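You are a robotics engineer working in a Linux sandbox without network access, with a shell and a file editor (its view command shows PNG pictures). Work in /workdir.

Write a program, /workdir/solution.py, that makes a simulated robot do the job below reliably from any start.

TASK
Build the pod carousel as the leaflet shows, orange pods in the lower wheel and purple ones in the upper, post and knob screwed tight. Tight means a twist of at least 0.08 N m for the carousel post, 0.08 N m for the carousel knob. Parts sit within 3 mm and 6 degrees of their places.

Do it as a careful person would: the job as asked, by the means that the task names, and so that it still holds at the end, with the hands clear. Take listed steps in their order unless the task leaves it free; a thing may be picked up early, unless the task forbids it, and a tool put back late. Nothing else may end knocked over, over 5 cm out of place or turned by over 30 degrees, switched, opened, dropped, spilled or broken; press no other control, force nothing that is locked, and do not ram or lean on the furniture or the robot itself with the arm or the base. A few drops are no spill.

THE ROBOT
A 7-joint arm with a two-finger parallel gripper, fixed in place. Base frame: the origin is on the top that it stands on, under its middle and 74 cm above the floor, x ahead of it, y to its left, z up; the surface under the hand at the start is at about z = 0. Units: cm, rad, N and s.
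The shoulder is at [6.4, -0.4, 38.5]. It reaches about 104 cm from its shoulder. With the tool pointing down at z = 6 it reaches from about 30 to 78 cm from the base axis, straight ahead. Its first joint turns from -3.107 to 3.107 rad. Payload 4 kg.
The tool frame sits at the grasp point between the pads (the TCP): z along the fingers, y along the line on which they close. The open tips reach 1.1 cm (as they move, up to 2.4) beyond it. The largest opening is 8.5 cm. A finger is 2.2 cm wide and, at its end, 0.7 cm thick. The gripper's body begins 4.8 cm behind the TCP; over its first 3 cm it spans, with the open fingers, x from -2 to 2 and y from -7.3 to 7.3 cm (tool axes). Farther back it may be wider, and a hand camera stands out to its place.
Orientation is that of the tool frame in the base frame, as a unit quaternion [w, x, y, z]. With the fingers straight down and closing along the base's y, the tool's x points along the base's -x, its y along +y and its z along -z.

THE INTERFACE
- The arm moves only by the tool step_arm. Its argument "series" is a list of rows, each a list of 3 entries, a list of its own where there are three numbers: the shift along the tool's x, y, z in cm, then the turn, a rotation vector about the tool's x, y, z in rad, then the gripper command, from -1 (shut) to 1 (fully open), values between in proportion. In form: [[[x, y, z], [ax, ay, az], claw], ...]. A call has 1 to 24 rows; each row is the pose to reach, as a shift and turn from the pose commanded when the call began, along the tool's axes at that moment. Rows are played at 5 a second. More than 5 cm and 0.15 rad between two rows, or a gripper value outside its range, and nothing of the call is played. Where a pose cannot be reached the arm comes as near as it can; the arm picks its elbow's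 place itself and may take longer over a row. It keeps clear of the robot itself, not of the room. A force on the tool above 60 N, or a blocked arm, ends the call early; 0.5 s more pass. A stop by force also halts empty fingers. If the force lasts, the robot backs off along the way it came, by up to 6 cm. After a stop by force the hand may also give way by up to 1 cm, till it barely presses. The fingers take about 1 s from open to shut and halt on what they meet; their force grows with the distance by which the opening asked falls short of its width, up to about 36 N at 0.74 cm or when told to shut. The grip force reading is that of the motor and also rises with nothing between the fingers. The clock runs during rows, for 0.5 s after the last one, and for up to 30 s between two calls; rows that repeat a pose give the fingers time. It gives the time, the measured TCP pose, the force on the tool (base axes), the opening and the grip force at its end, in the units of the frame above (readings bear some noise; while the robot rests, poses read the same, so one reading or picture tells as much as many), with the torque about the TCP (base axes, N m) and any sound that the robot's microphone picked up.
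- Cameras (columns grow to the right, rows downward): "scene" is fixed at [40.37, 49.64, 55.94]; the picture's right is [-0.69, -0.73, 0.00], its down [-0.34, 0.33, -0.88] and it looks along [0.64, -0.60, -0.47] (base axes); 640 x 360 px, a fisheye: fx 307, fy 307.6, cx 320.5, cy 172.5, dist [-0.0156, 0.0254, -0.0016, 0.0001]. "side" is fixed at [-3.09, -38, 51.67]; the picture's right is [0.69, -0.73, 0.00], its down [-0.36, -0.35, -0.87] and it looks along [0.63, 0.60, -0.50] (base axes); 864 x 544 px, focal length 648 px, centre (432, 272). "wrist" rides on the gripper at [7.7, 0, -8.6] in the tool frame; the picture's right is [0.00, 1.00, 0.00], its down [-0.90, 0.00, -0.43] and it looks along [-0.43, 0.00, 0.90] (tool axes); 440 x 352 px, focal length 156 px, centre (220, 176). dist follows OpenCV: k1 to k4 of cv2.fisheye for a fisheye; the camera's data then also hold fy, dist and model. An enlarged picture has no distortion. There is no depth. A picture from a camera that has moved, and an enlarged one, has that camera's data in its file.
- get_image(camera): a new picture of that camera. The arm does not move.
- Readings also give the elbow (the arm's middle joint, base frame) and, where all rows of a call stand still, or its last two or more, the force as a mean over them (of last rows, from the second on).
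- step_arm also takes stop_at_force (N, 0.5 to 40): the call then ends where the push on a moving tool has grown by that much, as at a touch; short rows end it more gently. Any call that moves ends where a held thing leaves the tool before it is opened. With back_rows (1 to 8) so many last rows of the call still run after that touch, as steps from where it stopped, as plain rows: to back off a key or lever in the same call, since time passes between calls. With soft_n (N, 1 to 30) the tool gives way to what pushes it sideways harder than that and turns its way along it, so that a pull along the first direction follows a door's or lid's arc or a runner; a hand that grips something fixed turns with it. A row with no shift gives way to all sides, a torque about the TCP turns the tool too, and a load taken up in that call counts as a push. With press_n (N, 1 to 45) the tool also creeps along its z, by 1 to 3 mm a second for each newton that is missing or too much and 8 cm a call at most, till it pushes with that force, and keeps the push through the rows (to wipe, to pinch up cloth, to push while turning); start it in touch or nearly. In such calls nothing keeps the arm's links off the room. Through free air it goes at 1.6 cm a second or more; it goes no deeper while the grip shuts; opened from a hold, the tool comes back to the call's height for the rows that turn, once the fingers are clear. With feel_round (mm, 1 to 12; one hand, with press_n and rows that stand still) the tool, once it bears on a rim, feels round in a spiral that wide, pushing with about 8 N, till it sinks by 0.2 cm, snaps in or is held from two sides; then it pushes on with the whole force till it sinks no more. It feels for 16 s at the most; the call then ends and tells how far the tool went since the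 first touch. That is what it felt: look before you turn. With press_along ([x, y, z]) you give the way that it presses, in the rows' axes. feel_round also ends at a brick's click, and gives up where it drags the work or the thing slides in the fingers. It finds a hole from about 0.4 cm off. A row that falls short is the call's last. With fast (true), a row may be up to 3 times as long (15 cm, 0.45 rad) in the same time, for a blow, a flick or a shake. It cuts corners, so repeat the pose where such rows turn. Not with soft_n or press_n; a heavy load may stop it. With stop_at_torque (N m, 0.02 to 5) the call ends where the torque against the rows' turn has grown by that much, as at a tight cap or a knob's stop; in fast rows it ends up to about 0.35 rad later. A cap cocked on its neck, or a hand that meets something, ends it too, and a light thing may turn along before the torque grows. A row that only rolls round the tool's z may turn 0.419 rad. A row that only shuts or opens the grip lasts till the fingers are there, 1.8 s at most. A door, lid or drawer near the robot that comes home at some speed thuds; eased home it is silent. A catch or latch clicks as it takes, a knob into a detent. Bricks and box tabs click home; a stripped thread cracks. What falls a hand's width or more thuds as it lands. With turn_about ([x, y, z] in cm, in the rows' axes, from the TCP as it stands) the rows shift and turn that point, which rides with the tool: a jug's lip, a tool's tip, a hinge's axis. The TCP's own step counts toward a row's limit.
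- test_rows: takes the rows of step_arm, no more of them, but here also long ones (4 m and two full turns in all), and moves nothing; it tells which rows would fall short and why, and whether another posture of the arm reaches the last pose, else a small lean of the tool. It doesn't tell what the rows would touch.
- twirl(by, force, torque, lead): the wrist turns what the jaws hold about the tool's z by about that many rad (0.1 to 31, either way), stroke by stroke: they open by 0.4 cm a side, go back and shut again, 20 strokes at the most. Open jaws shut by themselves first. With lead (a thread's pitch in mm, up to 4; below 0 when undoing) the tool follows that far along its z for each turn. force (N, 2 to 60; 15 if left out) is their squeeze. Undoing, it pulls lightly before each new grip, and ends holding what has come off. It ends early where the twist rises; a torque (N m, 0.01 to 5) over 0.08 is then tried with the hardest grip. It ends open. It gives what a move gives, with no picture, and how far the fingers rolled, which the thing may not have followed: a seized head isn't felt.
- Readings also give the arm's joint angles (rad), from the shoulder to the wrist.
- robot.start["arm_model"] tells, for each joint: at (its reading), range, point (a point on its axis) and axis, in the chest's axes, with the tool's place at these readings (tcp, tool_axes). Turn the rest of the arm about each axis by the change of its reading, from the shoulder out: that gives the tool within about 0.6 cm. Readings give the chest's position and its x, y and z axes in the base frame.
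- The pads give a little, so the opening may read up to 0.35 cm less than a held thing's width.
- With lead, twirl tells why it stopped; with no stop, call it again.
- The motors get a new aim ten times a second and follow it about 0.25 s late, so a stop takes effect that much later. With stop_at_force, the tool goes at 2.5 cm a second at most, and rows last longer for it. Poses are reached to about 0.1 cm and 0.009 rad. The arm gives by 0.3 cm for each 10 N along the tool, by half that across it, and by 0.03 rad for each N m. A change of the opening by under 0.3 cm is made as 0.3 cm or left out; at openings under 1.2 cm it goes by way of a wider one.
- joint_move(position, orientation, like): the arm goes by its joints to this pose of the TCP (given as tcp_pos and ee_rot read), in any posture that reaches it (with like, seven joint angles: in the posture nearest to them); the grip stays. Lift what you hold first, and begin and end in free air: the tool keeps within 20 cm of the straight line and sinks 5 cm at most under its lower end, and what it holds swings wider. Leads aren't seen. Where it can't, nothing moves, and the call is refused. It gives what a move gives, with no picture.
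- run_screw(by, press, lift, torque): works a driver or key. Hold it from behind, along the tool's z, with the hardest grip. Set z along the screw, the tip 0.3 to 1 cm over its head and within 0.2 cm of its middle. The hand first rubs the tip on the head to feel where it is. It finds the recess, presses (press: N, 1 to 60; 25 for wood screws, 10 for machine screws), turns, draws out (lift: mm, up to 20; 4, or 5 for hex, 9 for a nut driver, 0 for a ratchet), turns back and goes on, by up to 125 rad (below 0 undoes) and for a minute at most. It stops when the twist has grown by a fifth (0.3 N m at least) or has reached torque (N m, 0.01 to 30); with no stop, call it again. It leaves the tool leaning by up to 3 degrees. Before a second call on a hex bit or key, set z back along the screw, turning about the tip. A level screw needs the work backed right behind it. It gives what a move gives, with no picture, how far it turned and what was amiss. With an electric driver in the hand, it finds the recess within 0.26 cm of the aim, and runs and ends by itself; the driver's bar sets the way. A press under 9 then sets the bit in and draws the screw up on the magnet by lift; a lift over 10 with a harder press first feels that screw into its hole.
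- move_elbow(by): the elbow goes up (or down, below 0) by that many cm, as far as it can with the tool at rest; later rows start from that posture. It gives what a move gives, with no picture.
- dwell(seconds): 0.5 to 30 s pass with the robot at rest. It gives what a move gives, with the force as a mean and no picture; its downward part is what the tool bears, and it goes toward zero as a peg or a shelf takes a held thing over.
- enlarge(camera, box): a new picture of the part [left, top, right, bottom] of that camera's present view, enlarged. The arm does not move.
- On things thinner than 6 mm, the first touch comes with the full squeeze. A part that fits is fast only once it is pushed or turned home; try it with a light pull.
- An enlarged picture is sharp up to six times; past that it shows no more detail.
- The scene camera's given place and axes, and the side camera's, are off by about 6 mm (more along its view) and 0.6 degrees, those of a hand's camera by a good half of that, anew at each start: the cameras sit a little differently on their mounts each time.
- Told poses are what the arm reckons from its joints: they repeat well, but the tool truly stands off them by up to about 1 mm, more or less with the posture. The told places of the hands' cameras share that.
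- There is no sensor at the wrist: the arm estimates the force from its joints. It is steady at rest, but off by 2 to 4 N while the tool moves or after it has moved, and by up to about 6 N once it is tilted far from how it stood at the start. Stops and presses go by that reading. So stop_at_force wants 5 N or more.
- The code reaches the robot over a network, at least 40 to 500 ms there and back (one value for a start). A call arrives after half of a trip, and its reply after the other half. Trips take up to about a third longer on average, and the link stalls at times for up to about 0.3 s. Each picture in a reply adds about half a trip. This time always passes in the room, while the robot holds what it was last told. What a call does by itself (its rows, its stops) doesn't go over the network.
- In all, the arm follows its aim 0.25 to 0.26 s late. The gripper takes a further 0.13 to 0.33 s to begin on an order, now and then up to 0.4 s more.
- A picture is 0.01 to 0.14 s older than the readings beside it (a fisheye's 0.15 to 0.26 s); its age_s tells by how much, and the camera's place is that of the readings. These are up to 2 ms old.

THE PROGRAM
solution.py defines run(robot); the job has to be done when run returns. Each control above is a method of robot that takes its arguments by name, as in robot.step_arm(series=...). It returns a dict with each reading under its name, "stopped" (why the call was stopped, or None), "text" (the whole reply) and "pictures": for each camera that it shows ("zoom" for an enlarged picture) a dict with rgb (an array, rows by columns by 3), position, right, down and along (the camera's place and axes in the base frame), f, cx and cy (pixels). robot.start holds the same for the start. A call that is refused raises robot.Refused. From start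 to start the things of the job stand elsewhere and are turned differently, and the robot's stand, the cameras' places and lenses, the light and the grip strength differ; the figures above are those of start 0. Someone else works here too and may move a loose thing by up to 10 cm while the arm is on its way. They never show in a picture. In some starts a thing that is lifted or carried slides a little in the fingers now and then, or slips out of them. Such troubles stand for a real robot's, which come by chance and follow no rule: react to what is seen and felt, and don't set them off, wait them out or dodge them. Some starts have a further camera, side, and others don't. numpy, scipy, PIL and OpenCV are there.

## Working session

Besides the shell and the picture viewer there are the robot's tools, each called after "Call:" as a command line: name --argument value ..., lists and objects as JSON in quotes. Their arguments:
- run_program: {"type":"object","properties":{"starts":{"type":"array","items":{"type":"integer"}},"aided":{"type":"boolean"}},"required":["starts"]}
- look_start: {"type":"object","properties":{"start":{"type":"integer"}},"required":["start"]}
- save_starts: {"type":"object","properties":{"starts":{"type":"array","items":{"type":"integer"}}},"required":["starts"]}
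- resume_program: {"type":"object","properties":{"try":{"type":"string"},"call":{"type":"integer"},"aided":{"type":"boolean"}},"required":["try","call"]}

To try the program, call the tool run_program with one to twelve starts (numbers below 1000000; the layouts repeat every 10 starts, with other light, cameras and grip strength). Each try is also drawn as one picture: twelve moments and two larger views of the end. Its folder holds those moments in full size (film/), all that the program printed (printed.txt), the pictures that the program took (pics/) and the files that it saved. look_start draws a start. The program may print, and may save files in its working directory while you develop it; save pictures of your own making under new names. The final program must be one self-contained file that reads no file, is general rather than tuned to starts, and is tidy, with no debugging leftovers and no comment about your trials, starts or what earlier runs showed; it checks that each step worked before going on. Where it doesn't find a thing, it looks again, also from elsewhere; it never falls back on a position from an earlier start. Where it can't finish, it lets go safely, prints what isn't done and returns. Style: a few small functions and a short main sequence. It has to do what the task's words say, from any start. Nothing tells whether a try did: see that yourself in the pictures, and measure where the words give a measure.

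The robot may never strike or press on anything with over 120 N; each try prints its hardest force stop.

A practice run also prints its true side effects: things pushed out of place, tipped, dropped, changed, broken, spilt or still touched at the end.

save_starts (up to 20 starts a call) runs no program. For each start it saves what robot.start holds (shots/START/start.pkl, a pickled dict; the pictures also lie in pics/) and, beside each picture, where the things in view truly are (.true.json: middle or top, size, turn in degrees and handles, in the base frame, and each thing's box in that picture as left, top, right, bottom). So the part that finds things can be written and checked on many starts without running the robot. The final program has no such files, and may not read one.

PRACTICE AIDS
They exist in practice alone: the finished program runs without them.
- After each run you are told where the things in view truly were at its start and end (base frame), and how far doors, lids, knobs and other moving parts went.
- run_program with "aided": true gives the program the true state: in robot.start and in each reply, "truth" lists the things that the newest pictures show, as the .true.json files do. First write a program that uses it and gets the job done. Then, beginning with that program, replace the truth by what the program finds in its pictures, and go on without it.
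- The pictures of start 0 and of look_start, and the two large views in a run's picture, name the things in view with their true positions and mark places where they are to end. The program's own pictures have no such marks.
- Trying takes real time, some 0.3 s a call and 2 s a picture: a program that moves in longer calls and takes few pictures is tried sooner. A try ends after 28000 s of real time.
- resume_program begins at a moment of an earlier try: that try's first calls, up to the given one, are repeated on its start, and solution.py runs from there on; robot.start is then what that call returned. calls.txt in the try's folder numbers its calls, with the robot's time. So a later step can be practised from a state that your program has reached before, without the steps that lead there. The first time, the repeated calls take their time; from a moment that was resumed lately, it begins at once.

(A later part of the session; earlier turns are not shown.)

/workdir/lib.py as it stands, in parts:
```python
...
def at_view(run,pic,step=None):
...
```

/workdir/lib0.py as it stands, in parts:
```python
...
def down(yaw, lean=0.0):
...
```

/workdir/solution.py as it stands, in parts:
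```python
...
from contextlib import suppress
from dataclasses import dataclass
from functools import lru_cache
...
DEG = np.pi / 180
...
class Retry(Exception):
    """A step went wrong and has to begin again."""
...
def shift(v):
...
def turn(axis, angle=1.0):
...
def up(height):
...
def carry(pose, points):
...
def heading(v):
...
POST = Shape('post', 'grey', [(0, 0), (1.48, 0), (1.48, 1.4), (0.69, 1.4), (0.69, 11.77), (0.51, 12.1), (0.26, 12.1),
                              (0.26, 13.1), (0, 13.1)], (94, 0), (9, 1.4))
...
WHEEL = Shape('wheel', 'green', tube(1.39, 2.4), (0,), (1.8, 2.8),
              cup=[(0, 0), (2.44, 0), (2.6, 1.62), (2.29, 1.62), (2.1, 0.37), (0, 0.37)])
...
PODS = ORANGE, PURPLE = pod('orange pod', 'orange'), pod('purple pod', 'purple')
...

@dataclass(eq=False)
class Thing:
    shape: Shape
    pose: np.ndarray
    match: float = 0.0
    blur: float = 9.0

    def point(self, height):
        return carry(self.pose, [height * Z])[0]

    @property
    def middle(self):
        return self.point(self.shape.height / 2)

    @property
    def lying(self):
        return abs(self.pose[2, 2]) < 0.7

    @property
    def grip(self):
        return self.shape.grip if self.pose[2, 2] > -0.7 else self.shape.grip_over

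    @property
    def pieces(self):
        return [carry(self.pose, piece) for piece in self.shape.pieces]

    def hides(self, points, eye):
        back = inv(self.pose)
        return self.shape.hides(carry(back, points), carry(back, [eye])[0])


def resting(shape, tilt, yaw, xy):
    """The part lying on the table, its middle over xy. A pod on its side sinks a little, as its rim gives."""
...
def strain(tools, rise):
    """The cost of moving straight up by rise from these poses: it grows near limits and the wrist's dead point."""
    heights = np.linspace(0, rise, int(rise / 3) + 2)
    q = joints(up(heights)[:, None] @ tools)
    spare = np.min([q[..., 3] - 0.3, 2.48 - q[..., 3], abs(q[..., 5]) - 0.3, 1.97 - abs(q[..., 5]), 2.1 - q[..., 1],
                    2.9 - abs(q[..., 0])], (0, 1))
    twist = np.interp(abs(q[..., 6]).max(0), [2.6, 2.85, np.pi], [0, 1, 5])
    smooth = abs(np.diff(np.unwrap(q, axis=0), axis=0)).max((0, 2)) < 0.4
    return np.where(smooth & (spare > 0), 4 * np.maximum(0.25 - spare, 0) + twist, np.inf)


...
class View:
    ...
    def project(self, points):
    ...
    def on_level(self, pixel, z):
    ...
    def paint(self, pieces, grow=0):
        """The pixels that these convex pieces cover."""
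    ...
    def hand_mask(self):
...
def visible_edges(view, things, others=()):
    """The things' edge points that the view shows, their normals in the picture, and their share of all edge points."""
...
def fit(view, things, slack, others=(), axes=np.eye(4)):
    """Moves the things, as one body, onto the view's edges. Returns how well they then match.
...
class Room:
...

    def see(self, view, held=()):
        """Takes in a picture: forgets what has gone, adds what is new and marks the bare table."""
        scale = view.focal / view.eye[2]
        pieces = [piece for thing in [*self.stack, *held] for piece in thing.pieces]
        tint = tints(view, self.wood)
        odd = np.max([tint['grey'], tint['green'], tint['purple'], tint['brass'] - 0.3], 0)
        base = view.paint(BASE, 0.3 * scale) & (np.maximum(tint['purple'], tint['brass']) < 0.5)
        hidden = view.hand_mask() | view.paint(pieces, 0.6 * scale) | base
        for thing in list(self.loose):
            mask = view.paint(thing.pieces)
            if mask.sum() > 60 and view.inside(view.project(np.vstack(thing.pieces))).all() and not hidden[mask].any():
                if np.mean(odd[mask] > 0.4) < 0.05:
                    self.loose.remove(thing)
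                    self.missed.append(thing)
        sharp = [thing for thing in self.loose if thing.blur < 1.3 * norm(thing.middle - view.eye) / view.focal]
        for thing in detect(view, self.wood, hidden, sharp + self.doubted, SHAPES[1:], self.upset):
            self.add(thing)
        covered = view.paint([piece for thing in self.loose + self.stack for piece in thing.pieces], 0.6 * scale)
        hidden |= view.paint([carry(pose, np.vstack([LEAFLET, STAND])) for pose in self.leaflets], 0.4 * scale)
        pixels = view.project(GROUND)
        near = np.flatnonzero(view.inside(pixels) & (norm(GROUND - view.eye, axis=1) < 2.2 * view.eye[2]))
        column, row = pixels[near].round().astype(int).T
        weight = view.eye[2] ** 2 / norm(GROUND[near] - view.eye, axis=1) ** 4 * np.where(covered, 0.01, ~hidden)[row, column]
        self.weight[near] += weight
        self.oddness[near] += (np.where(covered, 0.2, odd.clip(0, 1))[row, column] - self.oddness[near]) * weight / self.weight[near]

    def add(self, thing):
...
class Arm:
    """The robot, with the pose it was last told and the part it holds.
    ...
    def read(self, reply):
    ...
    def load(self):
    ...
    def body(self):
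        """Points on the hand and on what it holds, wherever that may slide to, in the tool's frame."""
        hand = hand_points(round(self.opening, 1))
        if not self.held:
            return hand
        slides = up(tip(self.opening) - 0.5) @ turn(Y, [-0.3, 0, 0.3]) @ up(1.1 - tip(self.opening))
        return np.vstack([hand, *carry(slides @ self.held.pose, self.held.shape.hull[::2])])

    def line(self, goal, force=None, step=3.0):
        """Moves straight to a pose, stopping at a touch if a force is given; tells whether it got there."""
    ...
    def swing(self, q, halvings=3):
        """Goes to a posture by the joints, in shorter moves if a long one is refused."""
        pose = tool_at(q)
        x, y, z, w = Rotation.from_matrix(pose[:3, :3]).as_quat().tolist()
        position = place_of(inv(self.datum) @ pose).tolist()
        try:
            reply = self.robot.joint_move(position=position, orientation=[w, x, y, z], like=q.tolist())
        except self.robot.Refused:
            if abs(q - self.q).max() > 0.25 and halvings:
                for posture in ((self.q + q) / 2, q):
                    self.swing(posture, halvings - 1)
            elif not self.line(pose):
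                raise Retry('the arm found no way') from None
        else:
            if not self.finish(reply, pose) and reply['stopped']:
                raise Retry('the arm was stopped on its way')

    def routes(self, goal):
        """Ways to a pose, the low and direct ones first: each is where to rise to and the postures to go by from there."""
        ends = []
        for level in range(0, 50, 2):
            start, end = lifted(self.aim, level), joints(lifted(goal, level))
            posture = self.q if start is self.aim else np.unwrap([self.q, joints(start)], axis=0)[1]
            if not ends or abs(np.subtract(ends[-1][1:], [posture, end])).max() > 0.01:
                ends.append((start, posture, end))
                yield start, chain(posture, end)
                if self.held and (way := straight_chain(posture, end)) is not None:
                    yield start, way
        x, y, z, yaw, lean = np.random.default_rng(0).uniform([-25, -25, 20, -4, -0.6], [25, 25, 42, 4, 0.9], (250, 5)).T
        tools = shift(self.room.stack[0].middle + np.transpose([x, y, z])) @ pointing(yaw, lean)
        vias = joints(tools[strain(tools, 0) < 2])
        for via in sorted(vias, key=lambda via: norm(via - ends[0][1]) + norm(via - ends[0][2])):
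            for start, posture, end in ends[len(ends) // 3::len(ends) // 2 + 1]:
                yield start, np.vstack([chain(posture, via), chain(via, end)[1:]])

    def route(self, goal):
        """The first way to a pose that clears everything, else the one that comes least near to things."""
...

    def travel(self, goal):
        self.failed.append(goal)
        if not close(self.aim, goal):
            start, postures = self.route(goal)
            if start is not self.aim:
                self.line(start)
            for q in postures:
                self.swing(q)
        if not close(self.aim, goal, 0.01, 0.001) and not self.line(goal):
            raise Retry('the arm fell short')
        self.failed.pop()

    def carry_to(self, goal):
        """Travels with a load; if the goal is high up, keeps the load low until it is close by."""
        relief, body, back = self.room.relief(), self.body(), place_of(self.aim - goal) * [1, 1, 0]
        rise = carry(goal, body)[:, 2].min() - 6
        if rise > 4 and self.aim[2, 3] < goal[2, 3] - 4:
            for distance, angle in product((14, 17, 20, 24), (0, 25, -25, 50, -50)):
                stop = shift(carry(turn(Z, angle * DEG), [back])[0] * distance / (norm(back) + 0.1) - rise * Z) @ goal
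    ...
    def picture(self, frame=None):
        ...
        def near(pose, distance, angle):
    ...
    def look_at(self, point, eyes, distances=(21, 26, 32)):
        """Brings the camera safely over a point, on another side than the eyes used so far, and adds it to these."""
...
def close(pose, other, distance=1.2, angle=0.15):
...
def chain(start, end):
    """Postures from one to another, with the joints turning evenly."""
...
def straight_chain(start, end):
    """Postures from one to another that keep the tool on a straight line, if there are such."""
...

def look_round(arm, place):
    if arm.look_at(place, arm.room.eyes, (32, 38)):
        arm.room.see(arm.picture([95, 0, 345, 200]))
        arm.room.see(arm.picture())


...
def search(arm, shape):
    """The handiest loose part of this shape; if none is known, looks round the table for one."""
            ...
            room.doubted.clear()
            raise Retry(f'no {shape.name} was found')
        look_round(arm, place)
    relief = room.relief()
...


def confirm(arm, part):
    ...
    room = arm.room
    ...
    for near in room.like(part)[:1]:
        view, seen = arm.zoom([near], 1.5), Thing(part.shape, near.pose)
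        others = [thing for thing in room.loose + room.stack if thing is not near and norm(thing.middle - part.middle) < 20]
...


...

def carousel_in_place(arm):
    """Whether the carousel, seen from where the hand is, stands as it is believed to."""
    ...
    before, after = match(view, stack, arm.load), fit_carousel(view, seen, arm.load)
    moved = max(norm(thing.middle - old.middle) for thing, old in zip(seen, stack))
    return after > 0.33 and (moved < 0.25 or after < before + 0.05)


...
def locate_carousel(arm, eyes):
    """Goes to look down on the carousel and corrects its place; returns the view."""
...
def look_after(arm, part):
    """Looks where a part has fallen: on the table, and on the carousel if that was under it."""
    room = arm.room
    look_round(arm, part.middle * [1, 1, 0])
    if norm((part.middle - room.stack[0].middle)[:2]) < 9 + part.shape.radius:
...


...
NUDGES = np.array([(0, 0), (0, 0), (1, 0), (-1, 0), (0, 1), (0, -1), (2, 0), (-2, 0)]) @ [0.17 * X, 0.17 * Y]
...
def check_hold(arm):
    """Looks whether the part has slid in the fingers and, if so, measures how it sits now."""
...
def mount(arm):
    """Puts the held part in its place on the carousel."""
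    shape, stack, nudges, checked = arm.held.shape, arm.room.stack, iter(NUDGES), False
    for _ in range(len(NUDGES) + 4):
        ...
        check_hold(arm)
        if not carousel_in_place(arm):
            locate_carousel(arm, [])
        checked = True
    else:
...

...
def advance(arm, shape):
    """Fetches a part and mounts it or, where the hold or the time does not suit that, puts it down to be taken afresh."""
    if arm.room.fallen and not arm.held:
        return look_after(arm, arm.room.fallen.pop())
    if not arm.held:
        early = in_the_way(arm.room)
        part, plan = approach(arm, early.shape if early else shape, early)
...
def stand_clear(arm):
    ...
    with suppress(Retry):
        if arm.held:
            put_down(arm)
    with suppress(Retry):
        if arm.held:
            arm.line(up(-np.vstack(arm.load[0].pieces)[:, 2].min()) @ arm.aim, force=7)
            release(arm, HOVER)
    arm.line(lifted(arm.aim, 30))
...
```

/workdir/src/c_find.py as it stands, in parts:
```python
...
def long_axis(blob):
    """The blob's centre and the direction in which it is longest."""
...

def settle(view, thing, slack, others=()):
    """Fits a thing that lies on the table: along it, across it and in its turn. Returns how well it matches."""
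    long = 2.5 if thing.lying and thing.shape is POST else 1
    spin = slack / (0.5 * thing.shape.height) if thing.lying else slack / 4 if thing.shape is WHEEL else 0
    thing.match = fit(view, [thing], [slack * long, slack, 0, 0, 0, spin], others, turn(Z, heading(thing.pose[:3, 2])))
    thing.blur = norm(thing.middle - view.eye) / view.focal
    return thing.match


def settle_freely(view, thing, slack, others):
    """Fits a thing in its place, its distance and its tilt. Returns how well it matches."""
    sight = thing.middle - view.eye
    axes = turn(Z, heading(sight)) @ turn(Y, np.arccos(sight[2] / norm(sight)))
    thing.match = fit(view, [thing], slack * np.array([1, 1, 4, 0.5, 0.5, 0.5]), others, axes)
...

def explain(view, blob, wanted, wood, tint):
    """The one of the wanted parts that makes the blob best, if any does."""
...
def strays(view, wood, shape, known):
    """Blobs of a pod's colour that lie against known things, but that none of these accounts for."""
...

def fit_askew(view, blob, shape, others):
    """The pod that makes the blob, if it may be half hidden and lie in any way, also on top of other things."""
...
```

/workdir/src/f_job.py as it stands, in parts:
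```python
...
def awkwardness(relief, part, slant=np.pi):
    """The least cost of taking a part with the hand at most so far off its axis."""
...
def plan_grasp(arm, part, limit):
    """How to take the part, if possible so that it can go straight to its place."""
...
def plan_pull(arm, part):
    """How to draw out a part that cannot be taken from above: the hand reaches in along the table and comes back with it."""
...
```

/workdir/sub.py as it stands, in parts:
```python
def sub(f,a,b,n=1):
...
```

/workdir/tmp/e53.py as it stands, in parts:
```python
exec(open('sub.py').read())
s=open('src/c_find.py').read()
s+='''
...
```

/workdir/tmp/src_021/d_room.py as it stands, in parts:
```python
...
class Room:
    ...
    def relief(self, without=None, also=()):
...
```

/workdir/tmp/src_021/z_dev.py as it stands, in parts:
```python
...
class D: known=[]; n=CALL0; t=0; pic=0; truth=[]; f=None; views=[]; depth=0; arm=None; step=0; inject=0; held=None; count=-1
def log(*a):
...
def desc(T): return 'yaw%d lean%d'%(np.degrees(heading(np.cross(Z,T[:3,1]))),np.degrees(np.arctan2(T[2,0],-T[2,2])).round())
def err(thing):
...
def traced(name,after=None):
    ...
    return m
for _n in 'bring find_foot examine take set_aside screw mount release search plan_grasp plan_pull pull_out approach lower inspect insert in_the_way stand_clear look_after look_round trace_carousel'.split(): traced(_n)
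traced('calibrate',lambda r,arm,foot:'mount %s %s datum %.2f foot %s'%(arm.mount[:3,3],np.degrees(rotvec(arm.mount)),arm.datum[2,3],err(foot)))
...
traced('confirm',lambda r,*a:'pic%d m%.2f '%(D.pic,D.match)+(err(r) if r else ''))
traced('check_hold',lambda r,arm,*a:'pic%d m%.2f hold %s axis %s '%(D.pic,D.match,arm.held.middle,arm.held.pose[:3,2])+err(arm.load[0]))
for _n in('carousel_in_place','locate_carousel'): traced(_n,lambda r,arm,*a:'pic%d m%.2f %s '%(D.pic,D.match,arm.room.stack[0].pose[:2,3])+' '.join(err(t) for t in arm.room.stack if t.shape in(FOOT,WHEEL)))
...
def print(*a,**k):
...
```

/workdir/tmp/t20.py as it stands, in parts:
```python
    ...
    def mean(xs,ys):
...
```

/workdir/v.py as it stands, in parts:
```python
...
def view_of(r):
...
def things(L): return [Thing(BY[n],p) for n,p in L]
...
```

```bash
cd /workdir && export OMP_NUM_THREADS=1; cat > tmp/e56.py <<'E'
exec(open('sub.py').read())
# arm
sub('a','''                    2.9 - abs(q[..., 0])], (0, 1))''','''                    1.75 - q[..., 0], 2.9 + q[..., 0]], (0, 1))''')
sub('a','''@dataclass(eq=False)
class Thing:
    shape: Shape''','''@dataclass(eq=False)
class Thing:
    """A part at a pose. blur: the cm to a pixel where it was last seen. askew: whether it lies on more than the table."""
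    shape: Shape''')
sub('a','''    blur: float = 9.0
''','''    blur: float = 9.0
    askew: bool = False
''')
sub('a','from dataclasses import dataclass','from dataclasses import dataclass, replace')
sub('e','''        return np.vstack([hand, *carry(slides @ self.held.pose, self.held.shape.hull[::2])])''',
'''        holds = self.held.pose @ up([0, -3] if self.held.shape is POST else [0])
        return np.vstack([hand, carry(slides[:, None] @ holds, self.held.shape.hull[::2]).reshape(-1, 3)])''')
sub('e',"raise Retry('the arm was stopped on its way')","raise Retry(f'the arm was stopped on its way ({reply[\"stopped\"]})')")
sub('e','''                yield start, chain(posture, end)
                if self.held and (way := straight_chain(posture, end)) is not None:
                    yield start, way
''','''                if self.held and (way := straight_chain(posture, end)) is not None:
                    yield start, way
                yield start, chain(posture, end)
''')
sub('e','''    def travel(self, goal):
        self.failed.append(goal)
        if not close(self.aim, goal):
            start, postures = self.route(goal)
            if start is not self.aim:
                self.line(start)
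            for q in postures:
                self.swing(q)
        if not close(self.aim, goal, 0.01, 0.001) and not self.line(goal):
            raise Retry('the arm fell short')
        self.failed.pop()
''','''    def travel(self, goal):
        """Goes to a pose: up, across and down. A load is looked at before it goes down, and goes down gently."""
        self.failed.append(goal)
        if not close(self.aim, goal):
            start, postures = self.route(goal)
            if start is not self.aim:
                self.line(start)
            for q in postures:
                self.swing(q)
        above, gently = self.aim, self.held and not close(self.aim, goal, 3)
        if gently and self.check_hold() > 1:
            self.failed.pop()
            raise Retry(f'the {self.held.shape.name} slid in the fingers')
        if not close(above, goal, 0.01, 0.001) and not self.line(goal, 10 if gently else None):
            self.line(above)
            raise Retry('the arm fell short')
        self.failed.pop()
''')
# finding
s=open('src/c_find.py').read()
i,j=s.index('def settle('),s.index('def explain(')
s=s[:i]+'''def settle(view, thing, slack, others=()):
    """Fits a thing along the table and in its turn, or in every way if it lies askew. Returns how well it matches."""
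    sight = thing.middle - view.eye
    if thing.askew:
        slacks, axes = (1, 1, 4, 0.5, 0.5, 0.5), turn(Z, heading(sight)) @ turn(Y, np.arccos(sight[2] / norm(sight)))
    else:
        spin = 2 / thing.shape.height if thing.lying else 0.25 * (thing.shape is WHEEL)
        slacks, axes = (2.5 if thing.lying and thing.shape is POST else 1, 1, 0, 0, 0, spin), turn(Z, heading(thing.pose[:3, 2]))
    thing.match, thing.blur = fit(view, [thing], np.multiply(slack, slacks), others, axes), norm(sight) / view.focal
    return thing.match


'''+s[j:]
i=s.index('def fit_askew(')
s=s[:i]+'''def askew_guesses(view, blob, shape, others):
    """Ways in which a pod could lie at some height, so as to make the blob where the others do not hide it, best first."""
    centre, hidden = long_axis(blob)[0], view.paint([piece for thing in others for piece in thing.pieces]) | view.hand_mask()
    worth, found = np.pad(np.where(blob, 1, np.where(hidden, -0.2, -1)).astype(np.float32)[::4, ::4], 8), []
    for level, tilt in product((2.1, 4.5, 7.5, 11, 14.5), (0, 45, 82, 110, 145, 180)):
        for yaw in range(0, 360, 20) if tilt % 180 else [0]:
            pose = shift(view.on_level(centre, level)) @ turn(Z, yaw * DEG) @ turn(Y, tilt * DEG) @ up(-2.4)
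            mask = view.paint(Thing(shape, pose).pieces)[::4, ::4].astype(np.float32)
            _, overlap, _, step = cv2.minMaxLoc(cv2.matchTemplate(worth, mask, cv2.TM_CCORR))
            move = view.on_level(centre + 4 * np.subtract(step, 8), level) - view.on_level(centre, level)
            found.append(Thing(shape, shift(move) @ pose, overlap, askew=True))
    return sorted(found, key=lambda thing: -thing.match)


def explain_askew(view, blob, shape, others):
    """The pod that makes the blob, if it may be half hidden and lie in any way, also on top of other things."""
    fits = []
    for thing in askew_guesses(view, blob, shape, others)[:24]:
        if settle(view, thing, 0.25, others) > 0.3 and settle(view, thing, 0.08, others) > shape.least:
            for tilt in shape.rests:
                rest = resting(shape, tilt, heading(thing.pose[:3, 2]), view.on_level(view.project([thing.middle])[0], 2.15))
                if norm(rest.middle - thing.middle) < 1.5 and norm(rest.pose[:3, 2] - thing.pose[:3, 2]) < 0.2:
                    thing = rest if settle(view, rest, 0.1, others) > thing.match - 0.08 else thing
            shown = view.paint(thing.pieces, 3)[blob].mean() > 0.9 and visible_edges(view, [thing], others)[2] > 0.55
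            if shown and thing.middle[2] > 1.9:
                fits.append(thing)
    return max(fits, key=lambda thing: thing.match, default=None)
'''
open('src/c_find.py','w').write(s)
sub('d','''    def see(self, view, held=()):''','''    def see(self, view):''')
sub('d','''for thing in [*self.stack, *held] for piece''','''for thing in self.stack for piece''')
# job
sub('f','''def look_round(arm, place):
    if arm.look_at(place, arm.room.eyes, (32, 38)):
        arm.room.see(arm.picture([95, 0, 345, 200]))
        arm.room.see(arm.picture())
''','''def look_closely(arm, view, shape):
    """Enlarges whatever in the view may be a pod that has fallen on or under something, and takes it in if it is one."""
    room, known = arm.room, arm.room.stack + arm.room.loose
    for stray in strays(view, room.wood, shape, known)[:3]:
        zoom = arm.zoom([resting(shape, 0, 0, view.on_level(long_axis(stray)[0], 2))], 4)
        for blob in strays(zoom, room.wood, shape, known)[:2]:
            if pod := explain_askew(zoom, blob, shape, known):
                room.add(pod)


def look_round(arm, place, shape):
    """Looks for a part of this shape round a place."""
    with suppress(Retry):
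        if arm.look_at(place, arm.room.eyes, (32, 38)):
            view = arm.picture([95, 0, 345, 200])
            if shape in PODS and shape in arm.room.upset:
                look_closely(arm, view, shape)
            arm.room.see(view)
            arm.room.see(arm.picture())
''')
sub('f','''            raise Retry(f'no {shape.name} was found')
        look_round(arm, place)''','''            raise (Retry if len(room.eyes) < 100 else GiveUp)(f'no {shape.name} was found')
        look_round(arm, place, shape)''')
sub('f','''    look_round(arm, part.middle * [1, 1, 0])''','''    look_round(arm, part.middle * [1, 1, 0], part.shape)''')
sub('f','''        view, seen = arm.zoom([near], 1.5), Thing(part.shape, near.pose)''','''        view, seen = arm.zoom([near], 1.5), replace(near)''')
sub('f','''def carousel_in_place(arm):''','''def apart(things, others):
    return max(norm(thing.middle - other.middle) for thing, other in zip(things, others))


def carousel_in_place(arm):''')
sub('f','''    moved = max(norm(thing.middle - old.middle) for thing, old in zip(seen, stack))
    return after > 0.33 and (moved < 0.25 or''','''    return after > 0.33 and (apart(seen, stack) < 0.25 or''')
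sub('f','''    shape, stack, nudges, checked = arm.held.shape, arm.room.stack, iter(NUDGES), False''','''    shape, stack, nudges, checked, steady = arm.held.shape, arm.room.stack, iter(NUDGES), False, False''')
sub('f','''        if not carousel_in_place(arm):
            locate_carousel(arm, [])
        checked = True''','''        if steady or carousel_in_place(arm):
            checked, steady = True, False
        else:
            before = stack.copy()
            locate_carousel(arm, [])
            checked, steady = False, apart(stack, before) < 0.2''')
sub('f','''    if arm.room.fallen and not arm.held:
        return look_after(arm, arm.room.fallen.pop())
    if not arm.held:
''','''    if arm.held:
        arm.check_hold()
    elif arm.room.fallen:
        return look_after(arm, arm.room.fallen.pop())
    else:
''')
sub('z',"look_round trace_carousel'.split()","look_round trace_carousel explain_askew'.split()")
sub('z','''traced('check_hold',lambda r,arm,*a:'pic%d m%.2f hold %s axis %s '%(D.pic,D.match,arm.held.middle,arm.held.pose[:3,2])+err(arm.load[0]))''',
'''check_hold=Arm.check_hold; traced('check_hold',lambda r,arm,*a:'pic%d hold %s axis %s '%(D.pic,arm.held.middle,arm.held.pose[:3,2])+err(arm.load[0])); Arm.check_hold=check_hold
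_mh=Arm.measure_hold
def measure_hold(s,*a): r=_mh(s,*a); log('measure %.2f'%r); return r
Arm.measure_hold=measure_hold''')
E
python tmp/e56.py; sed -i 's/fit_askew/explain_askew/' tmp/t54.py; python tmp/t54.py 103:109,116 106:83 105:110; python build.py final; python -m pyflakes solution.py 2>&1 | head; cat tmp/x41.py; cat tmp/t11.py | head -40
```

```text
103 109 f615 1 ['m0.54 e[ 0.  -0.1  0. ] tilt 82/82'] 2.2s
103 116 f274 1 ['m0.58 e[-0.2 -0.   0. ] tilt 82/82'] 2.8s
106 83 f417 1 ['m0.63 e[ 0.   0.1 -0. ] tilt 104/104'] 2.8s
105 110 f470 1 ['m0.63 e[-0.  -0.1 -0.2] tilt 105/106'] 3.0s
python3.13: No module named pyflakes

_undump=undump
def undump(b,arm):
    _undump(b,arm); arm.read(arm.robot.start); arm.aim=arm.pose; arm.claw=arm.opening/4.25-1; r=arm.room
    r.loose=[t for t in r.loose if t.shape not in (ORANGE,KNOB)]; r.table=r.table>0; r.floor=r.floor>0
    r.note_fall(resting(ORANGE,0,0,(42,34)))
exec(open('dv.py').read())
RM=pickle.load(open('tmp/rooms.pkl','rb')); BY={s.name:s for s in SHAPES}
def room_of(s):
    th=[Thing(BY[n],p,m) for n,p,m in RM[s][0]]; r=Room(th[:1],RM[s][6],RM[s][2]); r.loose=th[1:]; r.oddness,r.table,r.floor=RM[s][1].copy(),RM[s][3],RM[s][4]; return r
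def jitter(r,rng):
    for t in list(r.loose):
        r.loose.remove(t); c=r.clearings().reshape(250,250); new=t
        for _ in range(40):
            xy=t.middle[:2]+rng.uniform(-1,1,2)*(3 if t.shape is WHEEL else 14); n=resting(t.shape,t.shape.rests[0],rng.uniform(0,7),xy); n.match=.5
            i=(np.vstack(n.pieces)[:,:2]+125).astype(int)
            if c[i[:,0],i[:,1]].min()>2.5 and norm(n.middle-[6,0,0])<90: new=n; break
        r.loose.append(new)
def dry(r,quiet):
    arm=Arm.__new__(Arm); arm.room=r; arm.held=None; arm.failed=[]; arm.aim=up(99); arm.q=joints(shift(r.stack[0].point(25))@pointing(0,0)); out=[]; n=0
    while (S:=still_to_do(r.stack)) and n<30:
        n+=1; early=in_the_way(r); part=early or search(arm,S[0]); sh=part.shape; P=plan_grasp(arm,part,999); tool,op=(P.tool,P.opening) if P else (None,None)
        if op is None: out.append(f'{sh.name[:4]} NOGRASP {part.middle.round()} {part.pose[:3,2].round(1)}'); r.loose.remove(part); r.stack.append(Thing(sh,carousel_seats(r.stack,sh).poses[0])); continue
        c0=rate(r.relief(),tool[None],op,HOVER)[0]; r.loose.remove(part); arm.held=Thing(sh,hold_of(tool,part))
        d,seats=best_way(arm,ways_on(r,part)); c,seat=seats.best(r.relief(),sh,arm.held.pose); arm.held=None
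        if not quiet or c0>6 or c>6 or early: out.append('%s%s%s r%d y%d l%d ro%d %.1f/%.1f'%('EARLY '*bool(early),sh.name[:2],'*'*(d//8),norm(part.middle),heading(tool[:3,0]-tool[:3,2]*0+0)/DEG,np.degrees(np.arctan2(tool[2,0],-tool[2,2])).round(),np.degrees(tool[2,1]),c0,c))
        (r.loose if d else r.stack).append(Thing(sh,seat,.5))
    return n,'|'.join(out)
if __name__=='__main__':
  for a in sys.argv[1:]:
    s=int(a); r=room_of(s%100); t0=time.time()
    if s>=100: jitter(r,np.random.default_rng(s))
    print(s,*dry(r,True),flush=True)
```

```bash
cd /workdir && export OMP_NUM_THREADS=1; cat > tmp/t58.py <<'E'
exec(open('/workdir/lib.py').read())
for run,p,step in (('020_start103',119,6),('020_start103',128,6),('020_start106',84,7),('020_start105',111,7)):
    arm=at_view(run,p,step); r=load(run)[p]; v=view_of(r); room=arm.room; room.table=room.table>0; room.floor=room.floor>0; arm.failed=[]
    room.loose=[t for t in room.loose if t.shape is not ORANGE]
    if step==7: room.stack.pop()
    pod=explain_askew(v,strays(v,r['wood'],ORANGE,room.stack)[0],ORANGE,room.stack); room.add(pod)
    a=awkwardness(room.relief(),pod); P=plan_pull(arm,pod); G=plan_grasp(arm,pod,24)
    print(run,pod.middle,pod.pose[:3,2],pod.askew,'foot',room.stack[0].middle,'awk',a,'pull',P and (desc(P.tool),P.tool[:3,3],P.entry[:3,3],P.opening),'grasp',G and (desc(G.tool),G.tool[:3,3],G.opening))
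E
python tmp/t58.py; python tmp/t11.py 21 22 24 25 26 27 29
```

```text
020_start103 [58.069 26.135  2.102] [-0.45   0.882  0.139] False foot [52.062 20.733  1.4  ] awk inf pull None grasp None
020_start103 [57.856 26.246  2.102] [-0.4    0.906  0.139] False foot [52.062 20.733  1.4  ] awk inf pull None grasp None
020_start106 [46.934 13.529  7.687] [-0.578 -0.778 -0.248] True foot [50.279 16.666  1.4  ] awk 2.109612459315156 pull ('[46.5 12.7  8.1] yaw59 lean65', array([46.461, 12.709,  8.129]), array([39.461,  0.585,  8.129]), np.float64(7.149743092142755)) grasp ('[45.8 12.   8.2] yaw53 lean30', array([45.762, 11.951,  8.222]), np.float64(6.4))
020_start105 [ 16.365 -56.685   7.53 ] [ 0.966  0.004 -0.259] True foot [ 15.994 -51.312   1.4  ] awk inf pull None grasp ('[ 18.3 -56.9   8. ] yaw0 lean-30', array([ 18.327, -56.866,   8.028]), np.float64(6.4))
21 16 
22 16 po* r35 y-130 l-30 ro11 7.7/2.6
24 16 
25 18 
26 16 be r89 y-38 l55 ro0 22.6/0.6
27 16 EARLY kn* r51 y9 l-15 ro0 0.7/1.7
29 17 kn* r28 y139 l-5 ro-23 13.2/3.6
```

```bash
cd /workdir && ls && wc -l src/*.py
```

```text
build.py
dev.py
ds.py
dv.py
lib.py
lib0.py
mont.py
pics
rel.py
runs
shots
sl.py
solution.py
src
st.py
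start0
sub.py
tmp
v.py
  277 src/a_geom.py
  138 src/b_see.py
  150 src/c_find.py
  181 src/d_room.py
  247 src/e_arm.py
  667 src/f_job.py
  136 src/z_dev.py
 1796 total
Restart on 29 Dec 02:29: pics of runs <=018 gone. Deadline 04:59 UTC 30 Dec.
Added after 015: clasp (stepwise), splits (touching blobs), plate occlusion, plan_pull/pull_out, NOOKS, Shape.least. tmp/x34.py = resume hook (refresh arm state at any call).
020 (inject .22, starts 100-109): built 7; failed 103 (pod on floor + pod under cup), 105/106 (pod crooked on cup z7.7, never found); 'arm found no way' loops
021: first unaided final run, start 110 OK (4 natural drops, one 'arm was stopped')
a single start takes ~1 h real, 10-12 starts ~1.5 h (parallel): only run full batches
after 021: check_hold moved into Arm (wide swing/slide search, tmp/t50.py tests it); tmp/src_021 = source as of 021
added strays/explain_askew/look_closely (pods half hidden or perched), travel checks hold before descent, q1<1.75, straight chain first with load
```

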